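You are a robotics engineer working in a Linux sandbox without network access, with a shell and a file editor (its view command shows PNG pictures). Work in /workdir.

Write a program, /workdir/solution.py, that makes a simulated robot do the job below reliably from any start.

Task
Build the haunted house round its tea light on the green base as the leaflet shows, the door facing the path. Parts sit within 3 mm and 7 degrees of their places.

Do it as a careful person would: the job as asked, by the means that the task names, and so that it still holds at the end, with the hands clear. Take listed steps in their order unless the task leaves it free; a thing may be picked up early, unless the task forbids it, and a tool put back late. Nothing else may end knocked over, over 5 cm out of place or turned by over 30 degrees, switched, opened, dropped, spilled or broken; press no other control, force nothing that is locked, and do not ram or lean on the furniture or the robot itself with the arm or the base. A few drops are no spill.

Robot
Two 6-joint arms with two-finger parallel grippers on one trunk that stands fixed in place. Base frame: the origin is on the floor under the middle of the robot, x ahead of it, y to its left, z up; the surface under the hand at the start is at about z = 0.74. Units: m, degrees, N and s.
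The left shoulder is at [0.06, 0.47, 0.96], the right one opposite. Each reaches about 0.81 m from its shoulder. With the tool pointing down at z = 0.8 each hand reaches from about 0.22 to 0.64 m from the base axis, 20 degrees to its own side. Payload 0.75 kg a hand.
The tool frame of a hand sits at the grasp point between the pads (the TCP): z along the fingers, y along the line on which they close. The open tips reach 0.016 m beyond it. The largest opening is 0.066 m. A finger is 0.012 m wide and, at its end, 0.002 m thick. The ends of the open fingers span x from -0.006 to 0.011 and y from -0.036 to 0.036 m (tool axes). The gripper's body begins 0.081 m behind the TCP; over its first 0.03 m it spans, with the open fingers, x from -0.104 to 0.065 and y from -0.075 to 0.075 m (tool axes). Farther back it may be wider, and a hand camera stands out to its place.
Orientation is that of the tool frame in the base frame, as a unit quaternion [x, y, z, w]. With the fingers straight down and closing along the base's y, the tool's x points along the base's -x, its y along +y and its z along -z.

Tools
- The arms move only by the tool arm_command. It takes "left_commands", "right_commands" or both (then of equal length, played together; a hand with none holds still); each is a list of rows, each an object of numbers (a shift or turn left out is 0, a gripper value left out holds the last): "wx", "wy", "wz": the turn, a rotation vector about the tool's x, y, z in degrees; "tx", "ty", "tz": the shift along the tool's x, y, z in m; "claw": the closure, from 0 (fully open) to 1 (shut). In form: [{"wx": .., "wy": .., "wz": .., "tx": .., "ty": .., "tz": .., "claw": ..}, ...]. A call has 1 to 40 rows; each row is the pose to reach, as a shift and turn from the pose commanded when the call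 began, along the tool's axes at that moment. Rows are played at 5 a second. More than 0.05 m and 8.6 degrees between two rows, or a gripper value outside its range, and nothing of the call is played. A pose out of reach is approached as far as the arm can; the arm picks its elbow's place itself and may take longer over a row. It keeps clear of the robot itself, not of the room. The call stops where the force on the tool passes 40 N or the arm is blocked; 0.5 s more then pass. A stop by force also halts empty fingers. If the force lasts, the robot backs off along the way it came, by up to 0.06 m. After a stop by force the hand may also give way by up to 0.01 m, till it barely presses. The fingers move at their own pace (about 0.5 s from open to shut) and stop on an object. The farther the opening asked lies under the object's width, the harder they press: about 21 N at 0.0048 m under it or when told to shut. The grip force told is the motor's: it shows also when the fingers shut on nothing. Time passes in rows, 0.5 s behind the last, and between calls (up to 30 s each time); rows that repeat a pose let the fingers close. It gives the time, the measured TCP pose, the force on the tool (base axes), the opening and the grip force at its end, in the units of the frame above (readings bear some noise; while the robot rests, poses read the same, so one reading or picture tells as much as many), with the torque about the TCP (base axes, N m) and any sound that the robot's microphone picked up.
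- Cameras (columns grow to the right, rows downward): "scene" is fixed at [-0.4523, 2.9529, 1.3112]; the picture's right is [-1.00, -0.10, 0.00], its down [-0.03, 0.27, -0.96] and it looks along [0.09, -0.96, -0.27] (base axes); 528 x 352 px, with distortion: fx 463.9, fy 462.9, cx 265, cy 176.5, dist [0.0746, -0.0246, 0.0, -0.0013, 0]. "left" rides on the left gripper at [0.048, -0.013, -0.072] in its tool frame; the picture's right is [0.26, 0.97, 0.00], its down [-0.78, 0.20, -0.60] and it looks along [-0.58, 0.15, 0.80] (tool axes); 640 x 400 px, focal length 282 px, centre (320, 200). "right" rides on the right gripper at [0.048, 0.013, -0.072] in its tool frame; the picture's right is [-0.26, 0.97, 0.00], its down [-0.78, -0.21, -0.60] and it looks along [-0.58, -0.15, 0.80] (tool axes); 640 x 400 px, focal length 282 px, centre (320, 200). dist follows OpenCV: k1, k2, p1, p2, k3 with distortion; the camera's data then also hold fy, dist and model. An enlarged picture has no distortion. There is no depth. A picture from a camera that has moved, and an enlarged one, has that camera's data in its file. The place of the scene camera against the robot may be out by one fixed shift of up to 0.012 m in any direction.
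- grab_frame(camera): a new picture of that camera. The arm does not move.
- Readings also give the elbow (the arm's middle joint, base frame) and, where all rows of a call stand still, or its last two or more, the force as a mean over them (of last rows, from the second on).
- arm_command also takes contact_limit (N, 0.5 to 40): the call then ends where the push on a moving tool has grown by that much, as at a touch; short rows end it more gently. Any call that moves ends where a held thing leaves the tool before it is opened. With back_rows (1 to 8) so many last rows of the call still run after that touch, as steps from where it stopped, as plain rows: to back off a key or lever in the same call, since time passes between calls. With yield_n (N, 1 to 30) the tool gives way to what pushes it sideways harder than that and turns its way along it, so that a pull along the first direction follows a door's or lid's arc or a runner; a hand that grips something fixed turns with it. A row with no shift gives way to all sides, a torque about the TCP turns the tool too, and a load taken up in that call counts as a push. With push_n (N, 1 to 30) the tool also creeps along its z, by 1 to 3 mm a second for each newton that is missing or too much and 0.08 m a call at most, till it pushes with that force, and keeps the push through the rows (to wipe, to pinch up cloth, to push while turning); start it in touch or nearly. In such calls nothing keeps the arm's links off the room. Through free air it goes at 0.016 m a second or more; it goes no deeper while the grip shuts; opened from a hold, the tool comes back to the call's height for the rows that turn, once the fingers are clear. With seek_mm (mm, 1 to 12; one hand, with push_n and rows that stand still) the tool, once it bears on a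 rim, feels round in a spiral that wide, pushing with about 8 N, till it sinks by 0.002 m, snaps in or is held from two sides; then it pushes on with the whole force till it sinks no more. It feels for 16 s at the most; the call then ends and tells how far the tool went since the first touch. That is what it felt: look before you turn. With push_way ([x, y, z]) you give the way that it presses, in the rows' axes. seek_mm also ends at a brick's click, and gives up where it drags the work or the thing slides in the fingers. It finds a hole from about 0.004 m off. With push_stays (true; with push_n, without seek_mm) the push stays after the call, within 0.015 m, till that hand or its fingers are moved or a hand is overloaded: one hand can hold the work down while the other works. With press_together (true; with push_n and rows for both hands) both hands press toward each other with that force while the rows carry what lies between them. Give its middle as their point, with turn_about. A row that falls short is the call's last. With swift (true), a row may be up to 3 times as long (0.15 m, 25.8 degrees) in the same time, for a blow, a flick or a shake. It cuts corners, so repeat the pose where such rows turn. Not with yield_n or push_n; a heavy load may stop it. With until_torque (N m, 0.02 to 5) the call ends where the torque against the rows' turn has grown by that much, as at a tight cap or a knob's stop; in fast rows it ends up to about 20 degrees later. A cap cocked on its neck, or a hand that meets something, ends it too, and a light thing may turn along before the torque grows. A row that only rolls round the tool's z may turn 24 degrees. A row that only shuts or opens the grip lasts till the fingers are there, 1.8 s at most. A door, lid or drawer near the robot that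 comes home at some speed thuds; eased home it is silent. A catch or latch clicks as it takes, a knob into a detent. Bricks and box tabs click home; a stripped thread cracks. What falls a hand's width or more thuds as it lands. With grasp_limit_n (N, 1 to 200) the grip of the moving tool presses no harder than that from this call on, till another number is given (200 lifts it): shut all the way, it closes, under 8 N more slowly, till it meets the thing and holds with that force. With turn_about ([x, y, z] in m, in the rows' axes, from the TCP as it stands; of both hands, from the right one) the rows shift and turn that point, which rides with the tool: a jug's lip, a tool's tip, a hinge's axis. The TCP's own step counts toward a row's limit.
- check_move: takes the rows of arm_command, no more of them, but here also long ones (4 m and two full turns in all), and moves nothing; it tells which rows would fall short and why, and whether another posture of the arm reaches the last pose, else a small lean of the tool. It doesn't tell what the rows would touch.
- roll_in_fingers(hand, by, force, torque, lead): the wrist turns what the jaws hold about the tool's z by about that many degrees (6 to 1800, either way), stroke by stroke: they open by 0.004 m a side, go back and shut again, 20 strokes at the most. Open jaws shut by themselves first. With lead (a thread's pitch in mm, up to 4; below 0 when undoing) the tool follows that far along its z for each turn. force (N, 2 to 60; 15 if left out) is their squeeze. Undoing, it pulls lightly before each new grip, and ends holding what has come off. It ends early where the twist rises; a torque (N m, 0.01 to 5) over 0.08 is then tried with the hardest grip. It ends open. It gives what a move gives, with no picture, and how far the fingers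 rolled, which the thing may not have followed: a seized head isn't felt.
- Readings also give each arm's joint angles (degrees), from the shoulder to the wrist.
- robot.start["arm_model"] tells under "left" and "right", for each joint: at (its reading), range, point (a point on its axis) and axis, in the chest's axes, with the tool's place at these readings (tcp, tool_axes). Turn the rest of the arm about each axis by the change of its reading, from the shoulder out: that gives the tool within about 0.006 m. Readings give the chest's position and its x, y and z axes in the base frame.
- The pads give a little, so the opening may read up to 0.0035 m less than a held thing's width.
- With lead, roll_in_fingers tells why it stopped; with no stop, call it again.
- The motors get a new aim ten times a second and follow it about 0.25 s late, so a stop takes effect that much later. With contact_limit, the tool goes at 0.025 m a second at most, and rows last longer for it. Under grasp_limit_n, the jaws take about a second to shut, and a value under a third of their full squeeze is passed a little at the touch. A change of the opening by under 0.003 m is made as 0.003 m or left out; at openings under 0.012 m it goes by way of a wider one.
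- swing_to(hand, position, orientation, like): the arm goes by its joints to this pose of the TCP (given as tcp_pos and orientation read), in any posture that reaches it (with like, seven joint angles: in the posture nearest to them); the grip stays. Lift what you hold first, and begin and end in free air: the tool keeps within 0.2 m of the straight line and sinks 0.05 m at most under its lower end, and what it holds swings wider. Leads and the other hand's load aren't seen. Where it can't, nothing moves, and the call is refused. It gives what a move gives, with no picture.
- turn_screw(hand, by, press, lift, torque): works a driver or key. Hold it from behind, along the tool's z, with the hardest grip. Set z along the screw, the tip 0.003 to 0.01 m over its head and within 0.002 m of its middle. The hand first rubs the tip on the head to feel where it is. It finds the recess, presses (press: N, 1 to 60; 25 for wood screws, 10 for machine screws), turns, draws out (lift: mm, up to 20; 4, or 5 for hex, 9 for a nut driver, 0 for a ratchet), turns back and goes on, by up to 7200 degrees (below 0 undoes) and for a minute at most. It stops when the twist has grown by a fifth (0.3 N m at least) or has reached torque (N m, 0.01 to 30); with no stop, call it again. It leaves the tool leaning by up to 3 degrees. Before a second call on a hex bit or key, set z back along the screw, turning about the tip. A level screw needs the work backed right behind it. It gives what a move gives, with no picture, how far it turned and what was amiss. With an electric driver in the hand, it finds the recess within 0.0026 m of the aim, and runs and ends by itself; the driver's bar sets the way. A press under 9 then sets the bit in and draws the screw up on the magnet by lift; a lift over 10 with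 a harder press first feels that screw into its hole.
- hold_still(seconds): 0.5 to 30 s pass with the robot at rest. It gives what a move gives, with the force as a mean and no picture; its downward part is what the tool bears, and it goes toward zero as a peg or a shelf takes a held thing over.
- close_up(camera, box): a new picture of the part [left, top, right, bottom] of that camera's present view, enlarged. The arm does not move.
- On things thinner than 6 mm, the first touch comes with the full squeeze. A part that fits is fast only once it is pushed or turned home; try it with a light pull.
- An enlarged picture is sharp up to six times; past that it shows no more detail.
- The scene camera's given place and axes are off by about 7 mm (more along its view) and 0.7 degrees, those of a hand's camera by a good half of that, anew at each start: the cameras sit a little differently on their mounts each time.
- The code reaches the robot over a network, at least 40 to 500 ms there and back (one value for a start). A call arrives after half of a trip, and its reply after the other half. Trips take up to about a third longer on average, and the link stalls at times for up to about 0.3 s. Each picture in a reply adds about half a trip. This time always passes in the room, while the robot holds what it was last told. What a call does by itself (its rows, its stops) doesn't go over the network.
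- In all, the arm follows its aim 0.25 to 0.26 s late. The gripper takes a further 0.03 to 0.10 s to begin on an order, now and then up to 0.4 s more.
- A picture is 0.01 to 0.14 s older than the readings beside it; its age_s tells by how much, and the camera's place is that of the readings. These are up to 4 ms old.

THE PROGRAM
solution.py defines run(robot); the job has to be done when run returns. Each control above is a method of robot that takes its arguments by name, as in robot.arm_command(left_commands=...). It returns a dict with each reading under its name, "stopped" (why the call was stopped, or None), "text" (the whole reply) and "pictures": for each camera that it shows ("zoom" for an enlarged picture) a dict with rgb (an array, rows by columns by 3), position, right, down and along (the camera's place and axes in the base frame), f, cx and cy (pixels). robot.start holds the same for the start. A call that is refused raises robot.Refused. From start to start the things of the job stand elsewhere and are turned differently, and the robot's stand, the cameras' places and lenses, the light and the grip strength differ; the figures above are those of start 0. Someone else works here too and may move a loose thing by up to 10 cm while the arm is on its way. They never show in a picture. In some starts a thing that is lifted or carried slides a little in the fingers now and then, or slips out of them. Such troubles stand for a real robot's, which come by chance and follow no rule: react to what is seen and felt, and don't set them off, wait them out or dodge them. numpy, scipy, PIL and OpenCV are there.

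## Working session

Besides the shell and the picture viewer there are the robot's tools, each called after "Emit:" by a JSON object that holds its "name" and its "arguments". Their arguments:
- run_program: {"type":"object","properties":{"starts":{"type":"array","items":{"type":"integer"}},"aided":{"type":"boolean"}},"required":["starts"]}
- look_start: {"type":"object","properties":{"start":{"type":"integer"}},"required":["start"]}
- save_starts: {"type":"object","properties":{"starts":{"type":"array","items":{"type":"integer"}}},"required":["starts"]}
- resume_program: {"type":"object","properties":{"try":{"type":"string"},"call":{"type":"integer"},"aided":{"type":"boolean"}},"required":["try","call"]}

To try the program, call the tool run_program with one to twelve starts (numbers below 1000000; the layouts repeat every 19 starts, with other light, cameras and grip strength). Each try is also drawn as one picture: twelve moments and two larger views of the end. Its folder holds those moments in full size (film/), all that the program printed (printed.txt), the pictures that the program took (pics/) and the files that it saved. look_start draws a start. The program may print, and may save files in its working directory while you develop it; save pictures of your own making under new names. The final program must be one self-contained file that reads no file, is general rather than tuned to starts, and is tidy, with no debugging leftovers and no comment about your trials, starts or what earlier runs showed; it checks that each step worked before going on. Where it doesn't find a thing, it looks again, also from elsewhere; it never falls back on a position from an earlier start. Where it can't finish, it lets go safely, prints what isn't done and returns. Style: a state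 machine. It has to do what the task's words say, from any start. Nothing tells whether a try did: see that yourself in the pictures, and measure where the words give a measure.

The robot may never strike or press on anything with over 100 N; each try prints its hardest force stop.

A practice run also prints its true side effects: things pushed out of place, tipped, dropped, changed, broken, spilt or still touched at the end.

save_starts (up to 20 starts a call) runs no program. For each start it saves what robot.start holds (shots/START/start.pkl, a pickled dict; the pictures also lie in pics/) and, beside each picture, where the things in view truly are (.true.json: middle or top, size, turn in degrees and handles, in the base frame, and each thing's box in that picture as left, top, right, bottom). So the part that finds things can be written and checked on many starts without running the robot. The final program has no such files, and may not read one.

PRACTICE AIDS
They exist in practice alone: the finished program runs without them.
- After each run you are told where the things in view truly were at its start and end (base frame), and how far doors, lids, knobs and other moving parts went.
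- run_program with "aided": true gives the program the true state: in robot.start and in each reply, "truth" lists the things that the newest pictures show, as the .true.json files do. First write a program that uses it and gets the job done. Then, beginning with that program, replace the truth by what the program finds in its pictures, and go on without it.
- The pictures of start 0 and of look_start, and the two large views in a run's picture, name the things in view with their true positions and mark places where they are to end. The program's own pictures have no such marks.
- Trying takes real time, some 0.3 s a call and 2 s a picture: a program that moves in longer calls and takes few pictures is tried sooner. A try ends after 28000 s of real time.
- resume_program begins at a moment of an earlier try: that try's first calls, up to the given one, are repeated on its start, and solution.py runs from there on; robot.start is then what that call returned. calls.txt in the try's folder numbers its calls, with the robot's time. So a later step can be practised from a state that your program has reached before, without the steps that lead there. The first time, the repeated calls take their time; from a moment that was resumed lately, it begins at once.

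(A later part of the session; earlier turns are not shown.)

```bash
cd /workdir; cat src/e_vis.py
```

```text
from d_kit import *
#---
# ---------------------------------------------------------------- pictures

# Hue (degrees), saturation and brightness of each colour, taking the table for white.
COLOURS = {'green': ((75, 130), (0.33, 1), (0.15, 9)), 'purple': ((240, 305), (0.24, 1), (0.1, 9)),
           'red': ((-15, 10), (0.42, 1), (0.2, 9)), 'brown': ((8, 35), (0.28, 1), (0.1, 0.7)),
           'orange': ((12, 60), (0.3, 1), (0.4, 9)), 'dark': ((-40, 320), (0, 0.5), (0, 0.45)),
           'grey': ((-40, 320), (0, 0.2), (0.3, 0.8)), 'cream': ((-40, 320), (0, 0.3), (1.1, 9)),
           'table': ((-40, 320), (0, 0.17), (0.62, 1.25))}
WORKTOP = np.array([[0.2, -0.56], [0.78, 0.56]])


class View:
    """What a hand camera sees from one pose of its tool."""

    def __init__(self, tool, mount, fingers):
        self.f, self.centre, self.size = FOCAL, np.array([319.5, 199.5]), np.array([640, 400])
        self.fingers, self.blockers = fingers, []
        self.put(tool, mount)

    def put(self, tool, mount):
        self.tool, self.camera = tool, tool @ mount
        self.eye, self.inward = self.camera[:3, 3], inv(self.camera)

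    def among(self, bodies):
        """The same view with these bodies in the way, too."""
        view = copy.copy(self)
        view.blockers = self.blockers + [(body.shape, body.pose) for body in bodies]
        return view

    def project(self, points):
        P = apply(self.inward, points)
        return P[..., :2] / np.maximum(P[..., 2:], 1e-3) * self.f + self.centre

    def onto(self, uv, height=TABLE):
        """Where the rays through these pixels come down to a height, or else end far off."""
        xy = (np.asarray(uv, float) - self.centre) / self.f
        rays = xy @ self.camera[:3, :2].T + self.camera[:3, 2]
        return self.eye + rays / np.maximum(rays[..., 2:] / (height - self.eye[2]), 0.5)

    def scale(self, point):
        """Pixels to the metre at this point."""
        return self.f / np.maximum(apply(self.inward, point)[..., 2], 0.02)

    def sees(self, points):
        uv = self.project(points)
        seen = ((uv >= 3) & (uv <= self.size - 4)).all(-1) & (apply(self.inward, points)[:, 2] > 0.02)
        for shape, pose in [(self.fingers, self.tool)] + self.blockers:
            if seen.any():
                back = inv(pose)
                margin = MM if shape is self.fingers else 0.2 * MM
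                seen[seen] = ~shape.hides(apply(back, self.eye), apply(back, points[seen]), margin)
        return seen

    def edge_points(self, shape, pose, spacing=6.0):
        """Points on the shape's visible edges (own frame), their normals in the picture,
        and whether they lie on its outline, where the normal points outward."""
        eye = apply(inv(pose), self.eye)
        a, b, n1, n2 = shape.edges.transpose(1, 0, 2)
        sight = unit(eye - (a + b) / 2)
        f1, f2 = (n1 * sight).sum(1), (n2 * sight).sum(1)
        outline = (f1 > 0) != (f2 > 0)
        shown = outline | (shape.marked & (np.minimum(f1, f2) > 0.1))
        run = self.project(apply(pose, b)) - self.project(apply(pose, a))
        due = np.where(shown & (norm(run) > 0.7), np.minimum(norm(run), 1500) / spacing, 0)
        count = np.diff(np.r_[0, np.cumsum(due)].round()).astype(int)
        k = np.repeat(np.arange(len(a)), count)
        s = (np.arange(len(k)) - np.repeat(np.cumsum(count) - count, count) + 0.5) / count[k]
        points = a[k] + s[:, None] * (b - a)[k]
        seen = self.sees(apply(pose, points))
        seen[seen] = ~shape.hides(eye, points[seen], -0.3 * MM)
        k, points = k[seen], points[seen]
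        normals = unit(run)[k][:, ::-1] * [1, -1]
        outward = self.project(apply(pose, points + 1e-4 * (n1 + n2)[k])) - self.project(apply(pose, points))
        normals[(outward * normals).sum(1) < 0] *= -1
        return points, normals, outline[k]

    def rates(self, pose, points, normals):
        """How fast these edge points move along their normals as the pose is twisted."""
        seen = self.inward @ pose
        P = apply(seen, points)
        grad = np.c_[normals, -(P[:, :2] * normals).sum(1) / P[:, 2]] * (self.f / P[:, 2:]) @ seen[:3, :3]
        return np.c_[grad, np.cross(points, grad)]

    def jitter(self, pose):
        """The covariance that the doubt about the camera's own pose lends to a pose seen by it."""
        lever = adjoint(inv(pose) @ self.camera)
        return lever @ spread(0.2, 0.05) @ lever.T


class Picture(View):
    def __init__(self, data, side, q, tool, mount, fingers, white):
        super().__init__(tool, mount, fingers)
        self.side, self.q = side, q
        self.rgb = np.ascontiguousarray(np.asarray(data['rgb'])[..., :3])
        self.f, self.centre = float(data['f']), np.array([data['cx'], data['cy']], float) - 0.5
        self.size = np.array(self.rgb.shape[1::-1])
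        self.smooth = cv2.GaussianBlur(self.rgb.astype(np.float32), (0, 0), 0.8)
        self.white = self.table_colour(white)
        self.hsv = cv2.cvtColor(cv2.GaussianBlur(self.smooth, (0, 0), 0.8) / self.white, cv2.COLOR_RGB2HSV)
        self.hsv[self.hsv[..., 0] > 320, 0] -= 360
        self.hsv[..., 2] /= self.shade()

    def pixels(self, step):
        return np.stack(np.meshgrid(*[np.arange(step // 2, n, step) for n in self.size]), -1)

    def colour_at(self, uv):
        return cv2.remap(self.smooth, uv.astype(np.float32), None, cv2.INTER_LINEAR, borderMode=cv2.BORDER_REPLICATE)

    def table_colour(self, earlier):
        uv = self.pixels(8)
        at = self.onto(uv)[..., :2]
        colours = self.colour_at(uv)[((at > WORKTOP[0]) & (at < WORKTOP[1])).all(-1)]
        ratios = colours / earlier
        pale = colours[(ratios.min(1) > 0.7 * ratios.max(1)) & (ratios.max(1) > 0.55)]
        return np.median(pale[pale.sum(1) >= np.median(pale.sum(1))], 0) if len(pale) > 200 else earlier

    def shade(self):
        """How bright the table is round each pixel."""
        bright = self.hsv[4::8, 4::8, 2]
        pale = np.float32((self.hsv[4::8, 4::8, 1] < 0.17) & (bright > 0.55))
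        weight, total = (cv2.GaussianBlur(image, (0, 0), self.f / 80) + 0.02 for image in (pale, pale * bright))
        return cv2.resize(total / weight, tuple(self.size))

    def mask(self, colours):
        return np.any([cv2.inRange(self.hsv, *np.array(COLOURS[name], float).T) for name in colours], 0)

    def shows(self, colours, uv):
        """Which of these pixels have one of the colours."""
        u, v = np.clip(uv.round().astype(int), 0, self.size - 1).T
        return self.mask(colours)[v, u]

    def hints(self, shape, colours, places):
        """The few among these places on the table where such a thing may stand, the likeliest first."""
        uv = self.pixels(4)
        free = self.sees(self.onto(uv).reshape(-1, 3)).reshape(uv.shape[:2]).astype(np.uint8)
        free = cv2.resize(cv2.erode(free, np.ones((3, 3))), tuple(self.size), interpolation=cv2.INTER_NEAREST)
        sums = np.dstack([cv2.integral(free), cv2.integral(free * self.mask(colours))])
        middles = places + UP * shape.middle[2]
        at, half = self.project(middles), 0.6 * shape.radius * self.scale(middles)[:, None]

        def box(half):
            (a, b), (c, d) = np.clip([at - half, at + half], 0, self.size).round().astype(int).transpose(0, 2, 1)
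            return sums[d, c] - sums[d, a] - sums[b, c] + sums[b, a]

        inner, ring = box(half), box(1.9 * half) - box(1.2 * half)
        score = inner[:, 1] / (inner[:, 0] + 1) - 1.5 * ring[:, 1] / (ring[:, 0] + 1)
        score[inner[:, 0] < 2.4 * half[:, 0] ** 2] = 0
        found = []
        while score.max() > 0.1 and len(found) < 3:
            found.append(places[score.argmax()])
            score[norm(places - found[-1]) < shape.radius] = 0
        return found

    def steps(self, uv, normals, reach):
        """The strongest steps of colour across each point: offsets (px) and strengths."""
        t = np.arange(-reach - 2, reach + 3.0)
        line = uv[:, None] + t[:, None] * normals[:, None]
        colour = sum(self.colour_at(line + k * normals[:, None, ::-1] * [1, -1]) for k in (-1.5, 0, 1.5)) / 3
        g = norm(colour[:, 2:] - colour[:, :-2]) / 2
        left, mid, right = g[:, :-2], g[:, 1:-1], g[:, 2:]
        peak = np.where((mid > left) & (mid >= right) & (mid > 1.5), mid, 0)
        offset = t[2:-2] + 0.5 * (left - right) / np.minimum(left - 2 * mid + right, -1e-6)
        best = np.argsort(-peak, 1)[:, :4]
        return np.take_along_axis(offset, best, 1), np.take_along_axis(peak, best, 1)


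class Trace:
    """A shape's edge points in one picture, each with the steps of colour near it."""

    def __init__(self, picture, shape, pose, reach):
        self.picture = picture
        self.spacing = np.clip(shape.radius * picture.scale(apply(pose, shape.middle)) / 12, 2, 6)
        self.points, self.normals, _ = picture.edge_points(shape, pose, self.spacing)
        if len(self.points):
            self.uv = picture.project(apply(pose, self.points))
            self.offsets, strengths = picture.steps(self.uv, self.normals, reach)
            self.trust = strengths / (strengths + 5) * np.sqrt(strengths / np.maximum(strengths[:, :1], 1e-6))

    def misfit(self, pose, scale):
        """How far each point lies from its likeliest step (px), and how much that counts."""
        moved = ((self.picture.project(apply(pose, self.points)) - self.uv) * self.normals).sum(1)
        errors = moved[:, None] - self.offsets
        weights = self.trust * np.clip(1 - (errors / scale) ** 2, 0, 1) ** 2
        return errors[np.arange(len(errors)), weights.argmax(1)], weights.max(1)


class Fit:
    """A shape's pose in some pictures; it is expected near a pose that is good to `cov`."""

    def __init__(self, pictures, shape, pose, cov, expected=None):
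        self.pictures, self.shape, self.pose, self.cov = pictures, shape, pose, cov
        self.expected, self.prior = pose if expected is None else expected, np.linalg.inv(cov)
        self.count = self.met = 0               # edge points looked for, and found

    @property
    def share(self):
        return self.met / (self.count + 4)

    @property
    def good(self):
        return self.share > 0.62 and self.count > 30

    @property
    def worth(self):
        return (self.met / (self.count + 4) - 0.55) * np.sqrt(self.count)

    def tint(self, colours):
        """How much of the shape's rim has these colours in the first picture."""
        picture = self.pictures[0]
        points, normals, outline = picture.edge_points(self.shape, self.pose, 3)
        inside = picture.project(apply(self.pose, points)) - 2.5 * normals
        return picture.shows(colours, inside[outline]).sum() / (outline.sum() + 1)


def fit_edges(fits, doubt):
    """Moves the shapes, which may be off by `doubt`, till their edges lie on those of the
    pictures. All cameras but the first may give a little."""
    cameras = [picture.camera for picture in fits[0].pictures]
    drifts = np.zeros((len(cameras), 6))
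    prior = block_diag(*[fit.prior for fit in fits], *[np.linalg.inv(spread(1, 0.15) * (1 if k else 1e-6))
                                                       for k in range(len(cameras))])
    first = int(np.clip(doubt * fits[0].pictures[0].scale(fits[0].pose[:3, 3]), 4, 24))

    def seen(i, k):
        return cameras[k] @ twist(drifts[k]) @ inv(cameras[k]) @ fits[i].pose

    for reach in sorted({first, (first + 4) // 2, (first + 12) // 4, 4, 3}, reverse=True):
        traces = [(i, k, Trace(picture, fit.shape, seen(i, k), reach))
                  for i, fit in enumerate(fits) for k, picture in enumerate(fit.pictures)]
        for scale in np.array([1.3, 1.0, 0.75, 0.55, 0.5]) * reach:
            H = prior.copy()
            g = prior @ np.r_[[untwist(inv(fit.expected) @ fit.pose) for fit in fits], drifts].ravel()
            tally = np.zeros((len(fits), 2), int)
            for i, k, trace in traces:
                if len(trace.points):
                    pose = seen(i, k)
                    e, w = trace.misfit(pose, scale)
                    J = trace.picture.rates(pose, trace.points, trace.normals)
                    J = np.c_[J, J @ adjoint(inv(pose) @ cameras[k])]
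                    weighted = J.T * w * trace.spacing / 1.5 / scale ** 2
                    used = np.r_[6 * i + np.arange(6), 6 * (len(fits) + k) + np.arange(6)]
                    H[np.ix_(used, used)] += weighted @ J
                    g[used] += weighted @ e
                    tally[i] += len(e), ((w > 0.08) & (np.abs(e) < 1.2)).sum()
            cov = np.linalg.inv(H)
            steps = -(cov @ g).reshape(-1, 6)
            drifts += steps[len(fits):]
            for i, fit in enumerate(fits):
                fit.pose, fit.cov = fit.pose @ twist(steps[i]), cov[6 * i:6 * i + 6, 6 * i:6 * i + 6]
                fit.count, fit.met = tally[i]
    return fits


def search(picture, shape, colours, poses, window):
    """Slides the shape on the level by up to `window` from each of these poses, which lie
    together. Returns (score, pose) for each, the best first."""
    middle = apply(poses[0], shape.middle)
    scale = picture.scale(middle)
    cell = max(1.0, shape.radius * scale / 32)
    n = int(np.ceil(window * scale / cell))
    half = int(1.6 * shape.radius * scale / cell) + 5
    corner = picture.project(middle) - (half + n) * cell
    if not np.all(np.abs(corner) < 3000):
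        return []
    warp = np.c_[np.eye(2), -corner] / cell
    size = (2 * (half + n) + 1,) * 2
    small, tint = (cv2.warpAffine(cv2.GaussianBlur(image, (0, 0), 0.45 * cell), warp, size,
                                  borderMode=cv2.BORDER_REPLICATE)
                   for image in (picture.smooth, picture.mask(colours).astype(np.float32)))
    gy, gx = np.gradient(small, axis=(0, 1))
    across = np.array([norm(gx * np.cos(a) + gy * np.sin(a)) for a in np.arange(8) * np.pi / 8], np.float32)
    most = across.max(0) + 1e-6
    answers = [cv2.blur(cv2.dilate(a, np.ones((3, 3))), (3, 3)) for a in (across / most) ** 8 * most ** 2 / (most ** 2 + 25)]
    windows = sliding_window_view(np.array(answers + [tint]), (2 * n + 1,) * 2, (1, 2))

    def mean(layer, at):
        u, v = np.clip(at.round().astype(int) - n, 0, 2 * half).T
        return windows[layer, v, u].sum(0) / (len(at) + 6)

    found = []
    for pose in poses:
        points, normals, outline = picture.edge_points(shape, pose, 2.5 * cell)
        at = (picture.project(apply(pose, points)) - corner) / cell
        way = np.round(np.arctan2(normals[:, 1], normals[:, 0]) * 8 / np.pi).astype(int) % 8
        score = mean(way, at) + 0.4 * mean(8, (at - 1.5 * normals)[outline]) - 0.2 * mean(8, (at + 2 * normals)[outline])
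        v, u = np.unravel_index(score.argmax(), score.shape)
        here = apply(pose, shape.middle)
        there = picture.onto(picture.project(here) + (np.array([u, v]) - n) * cell, here[2])
        found.append((float(score.max()), shift(there - here) @ pose))
    return sorted(found, key=lambda f: -f[0])


def find(picture, shape, colours, poses, window, doubts):
    """The best fit that a search from these poses leads to; `doubts` as for level_spread."""
    fits = [fit_edges([Fit([picture], shape, pose, level_spread(pose, *doubts))], shape.radius / 10)[0]
            for _, pose in search(picture, shape, colours, poses, window)[:4]]
    return max(fits, key=lambda fit: fit.worth, default=Fit([picture], shape, poses[0], np.eye(6)))
```

```bash
cd /workdir; cat src/f_arm.py src/g_room.py
```

```text
from e_vis import *
#---
# ---------------------------------------------------------------- calibration

class Calibration:
    """The errors of both arms, found from views of the base."""

    DOUBT = np.r_[np.radians([0.6, 0.6, 0.6, 1.2, 1.2, 3.5]), np.tile(np.repeat([3 * MM, 0.4 * DEG], 3), 2)]
    OWN = {'left': np.arange(18), 'right': np.arange(18, 36)}

    def __init__(self):
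        self.forget()

    def forget(self):
        self.views = []                         # (side, joints, base as seen, covariance)
        self.adopt(np.zeros(36), None, None)

    def adopt(self, errors, base, cov):
        self.errors, self.base, self.cov = errors, base, cov
        self.chains = {side: Chain(side, errors[self.OWN[side]]) for side in SIDES}

    def rates(self, side, q, seen):
        """The base's pose by one view, its derivatives by the unknowns, and which these are."""
        chain = self.chains[side]
        tool, points, axes = chain.links(q)
        pose = tool @ chain.mount @ seen
        J = np.c_[motion(pose, points, axes), adjoint(inv(pose) @ tool), adjoint(inv(pose) @ chain.root)]
        return pose, np.c_[J, -np.eye(6)[:, [0, 1, 5]]], np.r_[self.OWN[side], 36:39]

    def add(self, picture, fit):
        """Takes in a view of the base, unless it disagrees with the others."""
        before = self.errors, self.base, self.cov
        if not self.views:
            self.base = levelled(fit.pose)
        self.views.append((picture.side, picture.q, picture.inward @ fit.pose, fit.cov + picture.jitter(fit.pose)))
        agrees = self.solve() < 30
        if not agrees:
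            self.views.pop()
            self.adopt(*before)
        return agrees

    def solve(self):
        """Fits all views together and returns the misfit of the last."""
        prior = np.r_[np.tile(self.DOUBT, 2) ** -2.0, 1, 1, 1]
        for _ in range(4):
            H, g = np.diag(prior), prior * np.r_[self.errors, 0, 0, 0]
            for side, q, seen, cov in self.views:
                pose, J, used = self.rates(side, q, seen)
                e, W = untwist(inv(self.base) @ pose), np.linalg.inv(cov)
                H[np.ix_(used, used)] += J.T @ W @ J
                g[used] += J.T @ W @ e
            step = -np.linalg.solve(H, g)
            self.adopt(self.errors + step[:36], self.base @ frame(rz(step[38]), (*step[36:38], 0)), np.linalg.inv(H))
        return e @ W @ e

    def worth(self, side, q):
        """How much a view of the base from this posture would tell."""
        chain = self.chains[side]
        _, J, used = self.rates(side, q, inv(chain.tool(q) @ chain.mount) @ self.base)
        return np.linalg.slogdet(J @ self.cov[np.ix_(used, used)] @ J.T + spread(0.3, 0.07))[1]


# ---------------------------------------------------------------- an arm

class Trouble(Exception):
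    """A move ended early or can't be made."""


class Arm:
    """One arm. Its frames are true ones, but `aim`, the commanded one, is as the robot reckons."""

    # How far each joint stays beyond its aim while its angle rises and while it falls.
    LAG = np.radians([[-0.14, 0.35, -0.05, -0.15, -0.21, -0.16], [0.14, 2.4, 0.75, 0.15, 0.21, 0.16]])
    READ = [0, 1, 3, 4, 5, 6]
    berth = 0.03                                # room to be left round it

    def __init__(self, robot, side, calibration):
        self.robot, self.side, self.calibration, self.plain = robot, side, calibration, Chain(side)
        self.signs = np.array([-1, 1, 1, -1, 1, -1]) if side == 'left' else np.ones(6)
        self.note(robot.start)
        self.aim, self.lag = self.plain.tool(self.q), self.LAG
        self.skew = robot.start['pictures'][side]['position'] - (self.aim @ self.plain.mount)[:3, 3]
        self.opening, self.load, self.white = self.width, None, np.float32([185, 175, 165])

    def note(self, reply):
        side = self.side
        read = frame(Rotation.from_quat(reply[side + '_orientation']).as_matrix(), reply[side + '_tcp_pos'])
        self.q = self.plain.sharpen(np.radians(reply[side + '_joint angles'])[self.READ] * self.signs, read)
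        self.width, self.borne = reply[side + '_width'], reply[side + '_contact_force'][2]

    @property
    def chain(self):
        return self.calibration.chains[self.side]

    @property
    def pose(self):
        return self.chain.tool(self.q)

    @property
    def shape(self):
        return self.shape_at(self.q)

    def shape_at(self, q):
        tool, points, _ = self.chain.links(q)
        return arm_shape(self.opening, apply(inv(tool), points[2]))

    def balls(self):
        """Balls round the hand and what it holds, in the tool's frame."""
        if not self.load:
            return np.unique(np.r_[hand_balls(self.opening), hand_balls(WIDEST)], axis=0)
        held = self.load.kind.balls
        return np.r_[hand_balls(self.opening), np.c_[apply(self.load.place, held[:, :3]), held[:, 3]]]

    def swing(self, posture):
        """Goes by the joints, which also makes the commanded pose a known one."""
        q, like = posture - self.LAG.mean(0), np.zeros(7)
        self.aim, self.lag = self.plain.tool(q), self.LAG
        like[self.READ] = np.degrees(q) * self.signs
        self.note(self.robot.swing_to(hand=self.side, position=self.aim[:3, 3].tolist(), like=like.tolist(),
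                                      orientation=Rotation.from_matrix(self.aim[:3, :3]).as_quat().tolist()))

    def play(self, aims, opening=None):
        """Commands these poses in turn; an opening of 0 grips, and leaves the fingers as they stop."""
        for first in range(0, len(aims), 40):
            part = aims[first:first + 40]
            values = (untwist(inv(self.aim) @ part) / np.r_[1, 1, 1, DEG, DEG, DEG]).round(7).tolist()
            rows = [dict(zip(('tx', 'ty', 'tz', 'wx', 'wy', 'wz'), v)) for v in values]
            if opening is not None:
                rows = [dict(row, claw=float(np.clip(1 - opening / WIDEST, 0, 1))) for row in rows]
            reply = self.robot.arm_command(**{self.side + '_commands': rows})
            self.note(reply)
            self.aim = part[-1]
            if opening is not None:
                self.opening = opening or self.width + MM
            if reply['stopped'] or np.abs(self.q - self.plain.joints(self.aim)).max() > 8 * DEG:
                self.swing(self.q)
                raise Trouble(reply['stopped'] or 'the arm fell short')
            if self.load and not self.holds():
                raise Trouble(f'the {self.load.kind.name} has slipped out')

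    def holds(self):
        return self.width > max(1.5 * MM, 0.5 * self.opening - MM)

    def grip(self, opening):
        self.play(self.aim[None], opening)

    def relax(self):
        """Aims where the arm is, so that it presses on nothing."""
        self.play(self.plain.tool(np.linspace(self.plain.joints(self.aim), self.q - self.lag.mean(0), 3)[1:]))

    def travel(self, route, pace=0.04, opening=None):
        """Goes through these postures, straight in the joints, aiming off by their lag."""
        corners, q = [self.plain.joints(self.aim)], self.q
        for goal in route:
            lag = np.where(np.abs(goal - q) < 0.1 * DEG, np.clip(q - corners[-1], *self.LAG), np.where(goal > q, *self.LAG))
            corners += [q - lag, goal - lag]
            q = goal
        dense = np.concatenate([np.linspace(a, b, 30) for a, b in zip(corners, corners[1:])])
        frames = self.plain.tool(dense)
        moves = untwist(inv(frames[:-1]) @ frames[1:])
        gone = np.r_[0, np.cumsum(np.maximum(norm(moves[:, :3]) / pace, norm(moves[:, 3:]) / (3.3 * pace)) + 1e-9)]
        rows = np.arange(1, np.ceil(gone[-1]) + 3)
        speed = np.minimum(np.minimum(rows, rows[::-1]), 3)
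        at = np.r_[np.cumsum(speed) / speed.sum(), 1] * gone[-1]
        self.lag = self.LAG
        self.play(self.plain.tool(np.array([np.interp(at, gone, joint) for joint in dense.T]).T), opening)

    def shift_for(self, tip, goal):
        """The shift of the aim that is likeliest to bring a point of the tool to the goal, given
        the joints' slack, and that the arm strays the more the farther its aim is shifted."""
        best = goal - apply(self.pose, tip)
        aimed = self.plain.joints(shift(best) @ self.aim)
        tool, points, axes = self.plain.links(aimed)
        per_shift = np.linalg.solve(motion(shift(tool[:3, 3]), points, axes), np.eye(6)[:, :3]).T
        offset, near, heading = aimed - best @ per_shift, np.clip(self.q, *(aimed + self.lag)), rz(aimed[0]).T
        tool, points, axes = self.chain.links(near)
        at, astray = apply(tool, tip), unit([[1, 1, 1], [1, -1, -1], [-1, 1, -1], [-1, -1, 1]]) @ heading
        for spans, counts in (((7, 3, 26), (15, 5, 35)), ((0.8, 0.9, 1), (7, 7, 7))):
            ways = best + MM * grid(*[np.linspace(-a, a, n) for a, n in zip(spans, counts)]) @ heading
            strays = np.sqrt(0.3 * MM * np.minimum(norm(ways) + MM, 7 * MM))
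            q = offset + (ways + strays[:, None] * astray[:, None]) @ per_shift
            miss = at + (np.clip(self.q, q + self.lag[0], q + self.lag[1]) - near) @ np.cross(axes, at - points) - goal
            best = ways[((miss ** 2).sum(-1).mean(0) + 0.005 * MM * norm(ways)).argmin()]
        return best

    def slide(self, tip, goal):
        """Brings a point of the tool to the goal without turning the aim, which is the arm's
        quietest way to move, and learns the joints' lag on the way."""
        way, before = self.shift_for(tip, goal), self.q
        rows = int(max(norm(goal - apply(self.pose, tip)) / (5 * MM), norm(way) / 0.04)) + 1
        self.play(shift(np.linspace(0, way, rows + 1)[1:]) @ self.aim)
        lag, moved = self.q - self.plain.joints(self.aim), self.q - before
        self.lag = self.lag + np.where(np.abs(moved) > 0.08 * DEG, (lag - np.where(moved > 0, *self.lag)) / 2, 0)
        self.lag = self.lag + lag - np.clip(lag, *self.lag)

    def home_in(self, tip, goal, within):
        """Comes down to the goal in ever smaller steps, till the point is that close to it."""
        for tries in range(10):
            miss = apply(self.pose, tip) - goal
            if max(norm(miss[:2]) / within, abs(miss[2]) / (1.3 * MM)) < max(tries / 4, 1):
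                break
            self.slide(tip, goal + np.clip(0.4 * miss[2] - 2 * MM, 0, 10 * MM) * UP)

    def lower(self, tip, goal, entry):
        """Lets a point of the tool down to the goal, in small steps near a rim that lies `entry`
        over it, and stops where something bears the tool. Tells the height that is left."""
        miss, free, urge, leeway = apply(self.pose, tip) - goal, self.borne, 0.0, 0.8 * MM
        for _ in range(30):
            over = miss[2] - entry
            inside = over < -2 * MM
            if over > 2 * MM:
                free = self.borne
            if miss[2] < 0.8 * MM or self.borne - free > (7 if inside else 3.5) or urge > (5 if inside else 3) * MM:
                break
            step = min(miss[2], 15 * MM, -2 * over) if inside else max(1.3 * MM, 0.45 * over, over - 12 * MM)
            astray = norm(miss[:2]) > leeway and over > -0.5 * MM and over - step < 1.5 * MM
            if astray:
                step, leeway = max(over - 1.5 * MM, 0), leeway + 0.08 * MM
            self.slide(tip, goal + (miss[2] - step - urge * (not astray)) * UP)
            before, miss = miss, apply(self.pose, tip) - goal
            urge = 0.0 if before[2] - miss[2] > 0.4 * MM else urge + 0.8 * MM * (not astray)
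        return miss[2]

    def view(self, q=None):
        return View(self.chain.tool(self.q if q is None else q), self.chain.mount, finger_shape(self.opening))

    def picture(self, points=None, border=0.0):
        """A new picture, enlarged to these points with a border round them."""
        zoom, view = 1, self.view()
        if points is not None:
            uv = view.project(points)
            pad = border * view.scale(points.mean(0))
            low, high = np.clip([uv.min(0) - pad, uv.max(0) + pad], 0, view.size)
            zoom = min((view.size / np.maximum(high - low, 1)).min(), 5)
        if zoom < 1.2:
            data = self.robot.grab_frame(camera=self.side)['pictures'][self.side]
        else:
            half = view.size / zoom / 2
            middle = np.clip((low + high) / 2, half, view.size - half)
            box = np.r_[middle - half, middle + half].round().astype(int).tolist()
            data = self.robot.close_up(camera=self.side, box=box)['pictures']['zoom']
        u, _, vt = np.linalg.svd(np.c_[data['right'], data['down'], data['along']])
        q = self.plain.sharpen(self.q, frame(u @ vt, data['position'] - self.skew) @ inv(self.plain.mount))
        picture = Picture(data, self.side, q, self.chain.tool(q), self.chain.mount, view.fingers, self.white)
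        self.white = picture.white
        return picture
from f_arm import *
#---
# ---------------------------------------------------------------- the room

class Thing:
    """A thing at a place on its parent: a holder, a part of the house, an arm, or else the room."""

    def __init__(self, kind, place=None, parent=None):
        self.kind, self.shape, self.place, self.parent = kind, kind.shape, place, parent
        self.berth = 8 * MM if kind is LEAFLET else 0
        self.lost = place is None
        self.seat = None

    @property
    def pose(self):
        return self.parent.pose @ self.place if self.parent else self.place

    @property
    def root(self):
        """The thing at the bottom of its stack."""
        return self.parent.root if isinstance(self.parent, Thing) else self

    def under(self, other):
        """Whether this is the other thing or bears it."""
        return other is self or isinstance(other.parent, Thing) and self.under(other.parent)

    def put(self, pose, parent=None):
        self.parent, self.seat, self.lost = parent, None, False
        self.correct(pose)

    def correct(self, pose):
        self.place = inv(self.parent.pose) @ pose if self.parent else pose

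    def settle(self, seat):
        self.place, self.parent, self.seat, self.lost = seat.spot, seat.support, seat, False
        return self

    def lose(self):
        self.put(self.pose)
        self.lost = True

    def points(self, most=40):
        balls = self.kind.balls
        return apply(self.pose, balls[np.linspace(0, len(balls) - 1, most).astype(int), :3])


class Seat:
    """Where a part is to go: a spot on a support, or on the table if that is None."""

    def __init__(self, kind, support, spot, entry=0.0):
        self.kind, self.support, self.spot, self.entry = kind, support, spot, entry

    @property
    def pose(self):
        return self.support.pose @ self.spot if self.support else self.spot


class Room:
    """What is known of the things, the arms and the table."""

    CELL = 5 * MM
    AXES = np.arange(0.15, 0.85, CELL), np.arange(-0.62, 0.62, CELL)

    def __init__(self, arms):
        self.arms = arms
        self.things = [Thing(kind) for kind in (BASE, LEAFLET, WALL_RACK, POST_RACK, STOREY, ROOF, LIGHT, CHIMNEY, CHIMNEY)]
        self.base, self.leaflet = self.things[:2]
        self.slots = [Seat(kind, rack, place, 10 * MM) for rack in self.things for kind, place in RACKED.get(rack.kind, [])]
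        self.things += [Thing(slot.kind).settle(slot) for slot in self.slots]
        self.steps = [[Seat(kind, self.every(support)[0], place, kind.entry) for kind, support, place in step]
                      for step in STEPS]
        self.cells = level(grid(*self.AXES), TABLE)
        self.bare = np.zeros([len(axis) for axis in self.AXES], bool)
        self.clutter = np.full(self.bare.shape, 0.025)          # how high unknown things may stand

    def every(self, kind):
        return [thing for thing in self.things if thing.kind is kind]

    def empty(self, seats):
        return [seat for seat in seats if all(thing.seat is not seat for thing in self.things)]

    def steps_left(self):
        return [self.empty(step) for step in self.steps if self.empty(step)]

    def spare(self, kind):
        """The things of this kind that aren't yet part of the house."""
        return [thing for thing in self.every(kind) if not any(thing.seat in step for step in self.steps)]

    @contextlib.contextmanager
    def supposing(self):
        """Whatever is done to the things within is forgotten afterwards."""
        states = [dict(vars(thing)) for thing in self.things]
        yield
        for thing, state in zip(self.things, states):
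            vars(thing).update(state)

    def other(self, arm):
        return self.arms[arm is self.arms[0]]

    def solids(self, without=()):
        return [thing for thing in self.things if not thing.root.lost and thing not in without]

    def stack(self, bottom, without=()):
        """A thing and all that it bears, but for the stacks of these others."""
        return [thing for thing in self.things if bottom.under(thing) and not thing.lost or thing is bottom
                if not any(other is not bottom and bottom.under(other) and other.under(thing) for other in without)]

    def whole(self, bottom, without=()):
        """The shape and the colours of such a stack."""
        shape, stack = Shape(), self.stack(bottom, without)
        for thing in stack:
            local = np.eye(4)
            step = thing
            while step is not bottom:
                local, step = step.place @ local, step.parent
            shape.join(thing.shape, local)
        return shape, sorted({colour for thing in stack for colour in thing.kind.colours})

    def gaps(self, points, radii, bodies, table=True):
        """The least gap between each set of balls and these bodies, or the table with what may be on it."""
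        gap = points[..., 2] - TABLE - (radii > 0.01) * self.read(self.clutter, points) + (0 if table else 1)
        low, high = points.reshape(-1, 3).min(0) - 0.1, points.reshape(-1, 3).max(0) + 0.1
        for body in bodies:
            shape, pose = body.shape, body.pose
            middle = apply(pose, shape.middle)
            if norm(middle - np.clip(middle, low, high)) < shape.radius:
                gap = np.minimum(gap, shape.clearance(apply(inv(pose), points)) - body.berth)
        return (gap - radii).min(-1)

    def clearance(self, arm, postures):
        """How clear the arm is of all else; it keeps high and near while things are unknown."""
        points, radii = arm.chain.body(postures, arm.balls())
        gap = self.gaps(points, radii, self.solids([arm.load]) + [self.other(arm)])
        if any(thing.lost for thing in self.things):
            gap = np.minimum(gap, (points[..., 2] - radii).min(-1) - TABLE - 0.09)
        if self.leaflet.lost:
            gap = np.minimum(gap, 0.6 - (points[..., 0] + radii).max(-1))
        return gap

    def places(self):
        """Points all over the table and the plates on it."""
        places = self.cells.copy()
        for plate in self.solids():
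            if plate.kind in PLATES:
                places[plate.shape.clearance(apply(inv(plate.pose), places + 5 * MM * UP)) < 0, 2] += 14 * MM
        return places

    def chart(self, pictures):
        """Notes where these pictures show the table bare, or a known thing on it."""
        for picture in pictures:
            seen = picture.among([self.leaflet] * (not self.leaflet.lost)).sees(self.cells)
            self.bare.ravel()[seen] |= picture.shows(['table'], picture.project(self.cells[seen]))
        self.bare |= self.distances(self.solids([self.leaflet])) < 0.02
        self.clutter = np.where(self.leeway([]) < 0.025, 0.025, 0.002)

    def distances(self, things):
        """A map of how far the cells of the table are from these things."""
        covered = np.zeros(self.bare.shape, np.uint8)
        for thing in things:
            cv2.fillConvexPoly(covered, cv2.convexHull(self.cell_of(apply(thing.pose, thing.shape.corners))[:, ::-1]), 1)
        return cv2.distanceTransform(1 - covered, cv2.DIST_L2, 5) * self.CELL

    def leeway(self, things):
        """The same, but also from all that isn't bare table."""
        bare = cv2.morphologyEx(self.bare.astype(np.uint8), cv2.MORPH_CLOSE, np.ones((5, 5)))
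        bare[[0, -1]] = bare[:, [0, -1]] = 0
        return np.minimum(cv2.distanceTransform(bare, cv2.DIST_L2, 5) * self.CELL, self.distances(things))

    def cell_of(self, points):
        cells = (points[..., :2] - [axis[0] for axis in self.AXES]) / self.CELL
        return np.clip(cells.round(), 0, np.subtract(self.bare.shape, 1)).astype(np.int32)

    def read(self, chart, points):
        cells = self.cell_of(points)
        return chart[cells[..., 0], cells[..., 1]]
```

```bash
cd /workdir; cat src/h_plan.py
```

```text
from g_room import *
#---
# ---------------------------------------------------------------- planning

SAFE = 0.022                                    # the least gap on a free way
HOPEFUL = 6.0                                   # the cost of a move from which no way on is known
RISES = np.array([[0], [0.02], [0.06]])         # heights at which a way in from above is checked


def strain(merit):
    """The cost of a merit, which is 1 at best and 0 at the limit of what can be done."""
    return np.where(merit > 0, (1 - np.minimum(merit, 1)) ** 2, np.inf)


def stretch(arm, tools, rises=RISES):
    """The cost for an arm of taking these tool frames and of rising from them."""
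    merit = np.min([ease(arm.chain.joints(raised(tools, rise[0]))) for rise in rises], 0)
    return strain(merit) + 0.1 * (lean_of(tools @ frame(DOWN)) / (45 * DEG)) ** 2


class Move:
    """A way to bring a thing to a seat; the thing's frame is to be turned by `turn` first."""

    def __init__(self, cost=np.inf, arm=None, thing=None, seat=None, turn=None, grip=None, width=0.0, slack=0.0):
        self.cost, self.arm, self.thing, self.seat = cost, arm, thing, seat
        self.turn, self.grip, self.width, self.opening = turn, grip, width, min(width + slack, WIDEST)

    @property
    def pick(self):
        return self.thing.pose @ self.turn @ self.grip

    def __bool__(self):
        return bool(self.cost < np.inf)

    def __lt__(self, other):
        return self.cost < other.cost


class Planner:
    LOOSE, TIGHT = 11 * MM, 5 * MM              # how much wider than a thing the fingers open

    def __init__(self, room):
        self.room = room
        self.chance = np.random.default_rng(0)

    # ---- grips

    def tightness(self, tools, openings, bodies, held=None, wanted=True):
        """The cost of the open hand's nearness to these bodies; the held one it may just miss."""
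        cost = np.full(tools.shape[:-2], np.inf)
        for opening in np.unique(openings):
            some = np.broadcast_to((openings == opening) & wanted, cost.shape)
            if some.any():
                balls = hand_balls(min(opening, WIDEST))
                points = apply(raised(tools[some], RISES), balls[:, :3])
                merit = self.room.gaps(points, balls[:, 3], bodies) / (6 * MM)
                if held:
                    own = held.shape.clearance(apply(inv(held.pose), points)) - balls[:, 3]
                    merit = np.minimum(merit, own.min(-1) / (1.5 * MM))
                cost[some] = strain(merit.min(0))
        return cost

    def picks(self, thing, slack, without=()):
        """The grips for each of a thing's like turns, and what they cost each arm."""
        kind, bodies = thing.kind, self.room.solids([thing, *without])
        plain = thing.pose @ kind.turns[:, None] @ kind.grips
        tools = above(plain, apply(thing.pose, thing.shape.corners)[:, 2].min() + 2 * MM)
        lifted = strain(1 - (tools - plain)[..., 2, 3] / (10 * MM))
        costs = np.array([stretch(arm, tools) for arm in self.room.arms]) + lifted + kind.costs
        costs += self.tightness(tools, kind.widths + slack, bodies, thing, costs.min(0) < np.inf)
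        return thing, slack, inv(thing.pose @ kind.turns)[:, None] @ tools, costs + 0.4 * (slack < self.LOOSE)

    def best_move(self, picks, seat):
        """The best way to fill the seat by one of these picks."""
        kind, best = seat.kind, Move()
        tools = above(seat.pose @ kind.grips, TABLE + 2 * MM)
        reach = np.array([stretch(arm, tools, np.r_[RISES, [[seat.entry + 0.04]]]) for arm in self.room.arms])
        for thing, slack, grips, costs in picks:
            costs = costs + reach[:, None]
            costs += self.tightness(tools, kind.widths + slack, self.room.solids([thing]), Thing(kind, seat.pose),
                                    costs.min((0, 1)) < best.cost)
            a, k, g = np.unravel_index(costs.argmin(), costs.shape)
            best = min(best, Move(costs[a, k, g], self.room.arms[a], thing, seat, kind.turns[k], grips[k, g],
                                  kind.widths[g], slack))
        return best

    def direct_moves(self, seats, things=None):
        """The best move for each of these seats."""
        moves = [Move()] * len(seats)
        for slack in (self.LOOSE, self.TIGHT):
            for kind in dict.fromkeys(seat.kind for seat, move in zip(seats, moves) if move.cost > 0.7):
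                picks = [self.picks(thing, slack) for thing in things or self.room.spare(kind)]
                moves = [min(move, self.best_move(picks, seat)) if seat.kind is kind else move
                         for seat, move in zip(seats, moves)]
        return moves

    def next_move(self, seats):
        """The move for that one of the seats which is hardest to fill."""
        return max(filter(None, self.direct_moves(seats)), default=Move())

    def clearings(self, thing, kept_free=()):
        """Points of bare table that have room for a thing, well away from these others."""
        room, cells, found = self.room, self.room.cells, []
        free = np.minimum(room.leeway(room.solids([thing])), room.distances(kept_free) - 0.02).ravel() - thing.shape.radius
        for side in SIDES:
            awkward = np.abs(norm(cells[:, :2] - SHOULDER[side][:2]) - 0.42)
            score = 4 * np.minimum(free, 0.04) - np.maximum(awkward, 0.05) - 0.15 * norm(cells - thing.pose[:3, 3])
            score[free < 0.01] = -np.inf
            for _ in range(2):
                if score.max() > -np.inf:
                    found.append(cells[score.argmax()])
                    score[norm(cells - found[-1]) < 0.08] = -np.inf
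        return found

    def move_aside(self, thing, kept_free):
        """The move that sets a thing down out of the way of these others."""
        yaws = yaw_of(thing.pose) + np.radians([0, -30, 30])
        seats = [Seat(thing.kind, None, frame(rz(yaw), at)) for at in self.clearings(thing, kept_free) for yaw in yaws]
        return min(self.direct_moves(seats, [thing]), default=Move())

    def stops(self, thing):
        """Seats for setting a part down a while: in its holder, or on the table, where tall ones lie."""
        room, kind = self.room, thing.kind
        rests = [rest for rest in kind.rests if apply(rest, kind.shape.corners)[:, 2].max() < 0.04 or kind is STOREY]
        return [slot for slot in room.empty(room.slots) if slot.kind is kind] + [
            Seat(kind, None, frame(rz(yaw), at) @ rest)
            for at in self.clearings(thing) for rest in rests for yaw in np.radians(np.arange(0, 360, 45))]

    def detour(self, seats):
        """The move that sets a part down so that it can be taken anew."""
        room, best = self.room, Move()
        for thing in dict.fromkeys(thing for seat in seats for thing in room.spare(seat.kind)):
            moves = sorted(filter(None, self.direct_moves(self.stops(thing), [thing])))
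            for move in moves[::len(moves) // 16 + 1]:
                with room.supposing():
                    thing.settle(move.seat)
                    onward = min(self.direct_moves([seat for seat in seats if seat.kind is thing.kind], [thing]))
                move.cost += min(onward.cost, HOPEFUL + lean_of(move.seat.pose))
                best = min(best, move)
        return best

    def onward(self, arm, seats, slack):
        """The best way to bring what the arm holds to one of these seats."""
        thing, best = arm.load, Move()
        grips, balls = inv(thing.place @ thing.kind.turns), hand_balls(min(arm.opening + slack, WIDEST))
        for seat in seats:
            if seat.kind is thing.kind:
                tools = raised(seat.pose @ grips, np.r_[RISES, [[seat.entry + 0.04]]])
                gaps = self.room.gaps(apply(tools, balls[:, :3]), balls[:, 3], self.room.solids([thing]))
                costs = strain(ease(arm.chain.joints(tools)).min(0) + 0.05) + strain(gaps.min(0) / (6 * MM) + 0.4)
                costs += 0.3 * (np.arange(len(grips)) > 0)
                k = costs.argmin()
                best = min(best, Move(costs[k], arm, thing, seat, thing.kind.turns[k], grips[k], arm.opening, slack))
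        return best

    # ---- the building site

    def building_costs(self, sites):
        """About how hard it would be to finish the house with the base at each of these sites."""
        room, total = self.room, np.zeros(len(sites))
        house, frames = [room.base], {BASE: np.eye(4)}
        for step in room.steps:
            taken, built = [thing for thing in room.things if thing.kind in frames], list(house)
            for seat in step:
                frames[seat.kind] = frames[seat.support.kind] @ seat.spot
                house.append(Thing(seat.kind, room.base.pose @ frames[seat.kind]))
            picks = {kind: [self.picks(thing, self.LOOSE, taken)[3].min(1) for thing in room.spare(kind)]
                     for kind in {seat.kind for seat in step}}
            for seat in room.empty(step):
                kind, place = seat.kind, frames[seat.support.kind] @ seat.spot
                part = Thing(kind, room.base.pose @ place)
                costs = np.array(picks[kind]) + self.tightness(part.pose @ kind.grips, kind.widths + self.LOOSE, built, part)
                best = np.full((len(costs), len(sites)), 3.0)
                for a, arm in enumerate(room.arms):
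                    some = costs[:, a].min(0) < 2
                    reach = stretch(arm, sites[:, None] @ (place @ kind.grips[some]), RISES[::2])
                    best = np.minimum(best, (costs[:, a][:, None, some] + reach).min(-1, initial=3))
                total += (best ** 1.5).mean(0)
        return total

    def slides(self):
        """Ways to slide the base, the most promising first: the effort, its poses, and what lies in the way."""
        room, here = self.room, self.room.base.pose
        now = np.r_[here[:2, 3], yaw_of(here)]
        goals = grid(np.arange(0.28, 0.58, 0.02), np.arange(-0.1, 0.2, 0.02), now[2] + np.radians(np.arange(-120, 121, 15)))
        ways = np.linspace(now, np.r_[[now], goals], 12, axis=1)
        ways = frame(rz(ways[..., 2]), ways * [1, 1, 0] + TABLE * UP)
        corners = level(rect(186, 146), 0) * MM
        rim = np.concatenate([np.linspace(a, b, 14, False) for a, b in zip(corners, np.roll(corners, 1, 0))])

        def gaps(chart):
            gap = room.read(chart, apply(ways, rim)).min(-1)
            return gap[:, -1], gap.min(1) >= np.minimum(0.014, gap[:, 0] - 2 * MM)

        others = [thing for thing in room.solids([room.base]) if thing.parent is None]
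        loose = [thing for thing in others if len(thing.kind.grips)]
        gap, free = gaps(room.leeway([thing for thing in others if thing not in loose]))
        ways, gap = ways[free], gap[free]
        blocked = np.array([~gaps(room.distances([thing]))[1] for thing in loose]).reshape(len(loose), len(ways))
        moved = untwist(inv(ways[:, 0]) @ ways[:, -1])
        effort = 2 * norm(moved[:, :3]) + 0.12 * norm(moved[:, 3:])
        effort += 0.3 * (effort > MM) + 0.3 * blocked.sum(0) + 0.3 * strain(gap / 0.035 + 0.01)
        cost = effort + self.building_costs(ways[:, -1])
        while cost.min() < np.inf:
            k = cost.argmin()
            yield effort[k], ways[k], [thing for thing, row in zip(loose, blocked) if row[k]]
            apart = untwist(inv(ways[k, -1]) @ ways[:, -1])
            cost[(norm(apart[:, :3]) < 0.035) & (norm(apart[:, 3:]) < 20 * DEG)] = np.inf

    def slide_move(self, way):
        """The best hold on the base for sliding it through these poses."""
        room, tools = self.room, way[[0, 4, 8, -1], None] @ BASE.grips
        costs = np.array([stretch(arm, tools).max(0) for arm in room.arms]) + BASE.costs
        house = [thing for thing in room.stack(room.base) if thing is not room.base]
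        for bodies, some in ((room.solids([room.base, *house]), tools), (house, tools[:1])):
            costs += self.tightness(some, BASE.widths + self.TIGHT, bodies, None, costs.min(0) < np.inf).max(0)
        a, g = np.unravel_index(costs.argmin(), costs.shape)
        move = Move(costs[a, g], room.arms[a], room.base, Seat(BASE, None, way[-1]), np.eye(4), BASE.grips[g],
                    BASE.widths[g], self.TIGHT)
        move.way = way
        return move

    def rehearse(self, way, blockers):
        """The moves that clear this way and slide the base along it, and the cost of all from there on."""
        room, moves, cost = self.room, [], 0.0
        with room.supposing():
            for thing in blockers + [room.base] * (not np.allclose(way[0], way[-1])):
                moves.append(self.slide_move(way) if thing is room.base else
                             self.move_aside(thing, [Thing(BASE, pose) for pose in way]))
                if moves[-1]:
                    thing.settle(moves[-1].seat)
            while all(moves) and room.steps_left():
                seats = room.steps_left()[0]
                move = self.next_move(seats)
                cost += min(move.cost, 3) ** 1.5
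                (move.thing if move else room.spare(seats[0].kind)[0]).settle(move.seat if move else seats[0])
        return moves, cost + sum(move.cost for move in moves)

    def arrangement(self):
        """The moves that bring the base to the best site for building."""
        best, rehearsed = (np.inf, []), 0
        for effort, way, blockers in itertools.islice(self.slides(), 60):
            moves, cost = self.rehearse(way, blockers)
            best = min(best, (effort + cost, moves), key=lambda pair: pair[0])
            rehearsed += cost < np.inf
            if rehearsed >= np.clip(best[0] - 1.5, 1, 6):
                break
        return best[1]

    # ---- ways

    def way_up(self, arm, posture, gap=SAFE, least=0.0):
        """Postures straight up from this one, at least that far, till the arm is that clear."""
        heights = np.arange(0, 0.2, 0.01)
        postures = arm.chain.joints(raised(arm.chain.tool(posture), heights))
        postures = postures[:max(np.cumprod(ease(postures) > min(ease(posture), 0) - 0.15).sum(), 1)]
        clearance = self.room.clearance(arm, postures)
        enough = (clearance >= gap) & (heights[:len(postures)] >= least)
        return postures[:1 + (enough.argmax() if enough.any() else (clearance + 0.02 * heights[:len(postures)]).argmax())]

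    def is_free(self, arm, corners, needed):
        """Whether the arm stays that clear on its way through these postures."""
        dense = np.concatenate([np.linspace(a, b, int(np.abs(b - a).max() / (2 * DEG)) + 2)
                                for a, b in zip(corners, corners[1:])])
        return all(self.room.clearance(arm, some).min() >= needed for some in (dense[::5], dense))

    def outlets(self, arm, posture, needed):
        """The posture, and those over it or nearer to the shoulder that are freely reached from it."""
        tool = arm.chain.tool(posture)
        inward = unit((SHOULDER[arm.side] - tool[:3, 3]) * [1, 1, 0])
        shifted = arm.chain.joints(shift(grid((0.03, 0.07, 0.13), (0, 0.05, 0.12)) @ [UP, inward]) @ tool)
        lifted = posture + np.outer([-8, -16, -24], [0, DEG, 0, 0, 0, 0])
        return [posture] + [q for q in np.r_[shifted, lifted]
                            if ease(q) > min(ease(posture), 0.1) - 0.1 and self.is_free(arm, [posture, q], needed)]

    def route(self, arm, start, goal):
        """The postures through which a free way leads from start to goal, if there is one."""
        needed = min(SAFE, self.room.clearance(arm, np.array([start, goal])).min()) - 4 * MM
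        if self.is_free(arm, [start, goal], needed):
            return [goal]
        routes = [[a, b] for a in self.outlets(arm, start, needed) for b in self.outlets(arm, goal, needed)]
        for k in self.chance.integers(len(routes), size=120):
            via = np.mean(routes[k], 0) + np.radians(self.chance.normal([0, -15, 10, 0, 0, 0], [20, 15, 25, 30, 25, 30]))
            routes += [[routes[k][0], via, routes[k][1]]] * bool(ease(via) > 0.1)
        routes.sort(key=lambda vias: norm(np.diff([start, *vias, goal], axis=0) * [2, 2, 1.5, 1, 1, 0.5]).sum())
        return next((vias + [goal] for vias in routes if self.is_free(arm, vias, needed)), None)

    def way(self, arm, goal):
        """The legs, each with its pace, up out of a tight place, over to the goal and down into it."""
        up, down = self.way_up(arm, arm.q), self.way_up(arm, goal)[::-1]
        other = [self.room.other(arm)]
        near, far = (self.room.gaps(*arm.chain.body(q, arm.balls()), other, False).min() for q in (up[:1], np.r_[up, down]))
        route = far > min(near, 0.01) - 4 * MM and self.route(arm, up[-1], down[0])
        return route and [(up[1:], 0.015), (route, 0.04), (down[1:], 0.015)]

    def follow(self, arm, way):
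        if not way:
            raise Trouble(f'the {arm.side} arm finds no free way')
        for postures, pace in way:
            if len(postures):
                arm.travel(postures, pace)

    def rise(self, arm, least=0.0):
        self.follow(arm, [(self.way_up(arm, arm.q, SAFE, least)[1:], 0.015)])

    def go(self, arm, goal):
        """Takes the arm to a posture; if it must, the other arm makes room first."""
        if np.abs(goal - arm.q).max() > 0.5 * DEG:
            way, other = self.way(arm, goal), self.room.other(arm)
            if not way:
                self.follow(other, self.way(other, aside(other)))
            self.follow(arm, way or self.way(arm, goal))

    # ---- lookouts

    def lookout(self, arm, points, distances, without=(), worker=None, used=()):
        """How well these points can be seen at best, and the posture for it. It shuns the eye
        points `used` and the other arm's postures `worker`, the last of which may block the view."""
        room, other, middle = self.room, self.room.other(arm), points.mean(0)
        postures = np.r_[[arm.q], arm.chain.lookouts(middle, distances, (25, 38, 52, 68))]
        effort = 0.1 * np.abs(postures - arm.q).max(1) + 0.1 * (np.arange(len(postures)) > 0)
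        tried = np.unique(np.r_[np.argsort(effort)[:80], self.chance.permutation(len(postures))[:240]])
        clear = room.clearance(arm, postures[tried]) > np.where(tried > 0, SAFE + 0.01, SAFE - 0.01)
        blocker = other.shape, other.pose
        if worker is not None:
            theirs, their_radii = other.chain.body(worker, hand_balls(WIDEST)[:20])
            mine, my_radii = arm.chain.body(postures[tried], hand_balls(WIDEST)[[0, 5, 10, 12, 15, 16, 17, 20, 21]])
            apart = cdist(mine.reshape(-1, 3), theirs.reshape(-1, 3)) - np.tile(their_radii, len(worker))
            clear &= (apart.min(1).reshape(len(tried), -1) - my_radii).min(1) > 0.11
            blocker = other.shape_at(worker[-1]), other.chain.tool(worker[-1])
        best = -np.inf, None
        for k in sorted(tried[clear], key=lambda k: effort[k]):
            view = arm.view(postures[k])
            bonus = -effort[k] - 2 * max(norm(view.eye - middle) - distances[1], 0)
            bonus -= sum(max(1 - norm(view.eye - eye) / 0.18, 0) for eye in used)
            if 1 + bonus > best[0]:
                view = view.among(room.solids(without))
                view.blockers.append(blocker)
                best = max(best, (view.sees(points).mean() + bonus, postures[k]), key=lambda pair: pair[0])
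        return best

    def watch(self, move, used=()):
        """Takes the idle arm out of the other's way, to where it sees the seat."""
        arm, idle = move.arm, self.room.other(move.arm)
        ends = arm.chain.joints(raised(np.array([move.pick, move.seat.pose @ move.grip]), np.array([[0.1], [0.02]])))
        worker = np.r_[np.linspace(*ends[0], 6), ends[1]]
        points = Thing(move.thing.kind, raised(move.seat.pose, move.seat.entry)).points(24)
        points[::2] += 0.03 * UP
        _, posture = self.lookout(idle, points, (0.3, 0.38, 0.46), [move.thing], worker, used)
        self.go(idle, aside(idle) if posture is None else posture)

    def hover(self, move):
        """The posture over a pick from which the hand's own camera sees the thing best."""
        arm, points = move.arm, move.thing.points()
        starts = arm.chain.joints(move.pick @ shift(np.outer([0, -0.025, -0.05], UP)))
        postures = [self.way_up(arm, q, least=0.02)[-1] for k, q in enumerate(starts) if k == 0 or ease(q) > 0]
        return max(postures, key=lambda q: round(arm.view(q).sees(points).mean(), 1))


def overviews(arm):
    """Postures high over the table's near edge from which an arm sees its half of the table."""
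    eyes = np.array([(0.16, 0.40, 0.42), (0.42, 0.42, 0.39), (0.26, 0.20, 0.36), (0.18, 0.12, 0.42)])
    aims = np.array([(0.42, 0.36, 0), (0.50, 0.08, 0), (0.68, 0.10, 0.05), (0.42, 0.04, 0)])
    return arm.chain.looking(*(points * [1, OUTWARD[arm.side], 1] + TABLE * UP for points in (eyes, aims)))


def aside(arm):
    """A posture in which an arm is out of the other's way."""
    return overviews(arm)[0]
```

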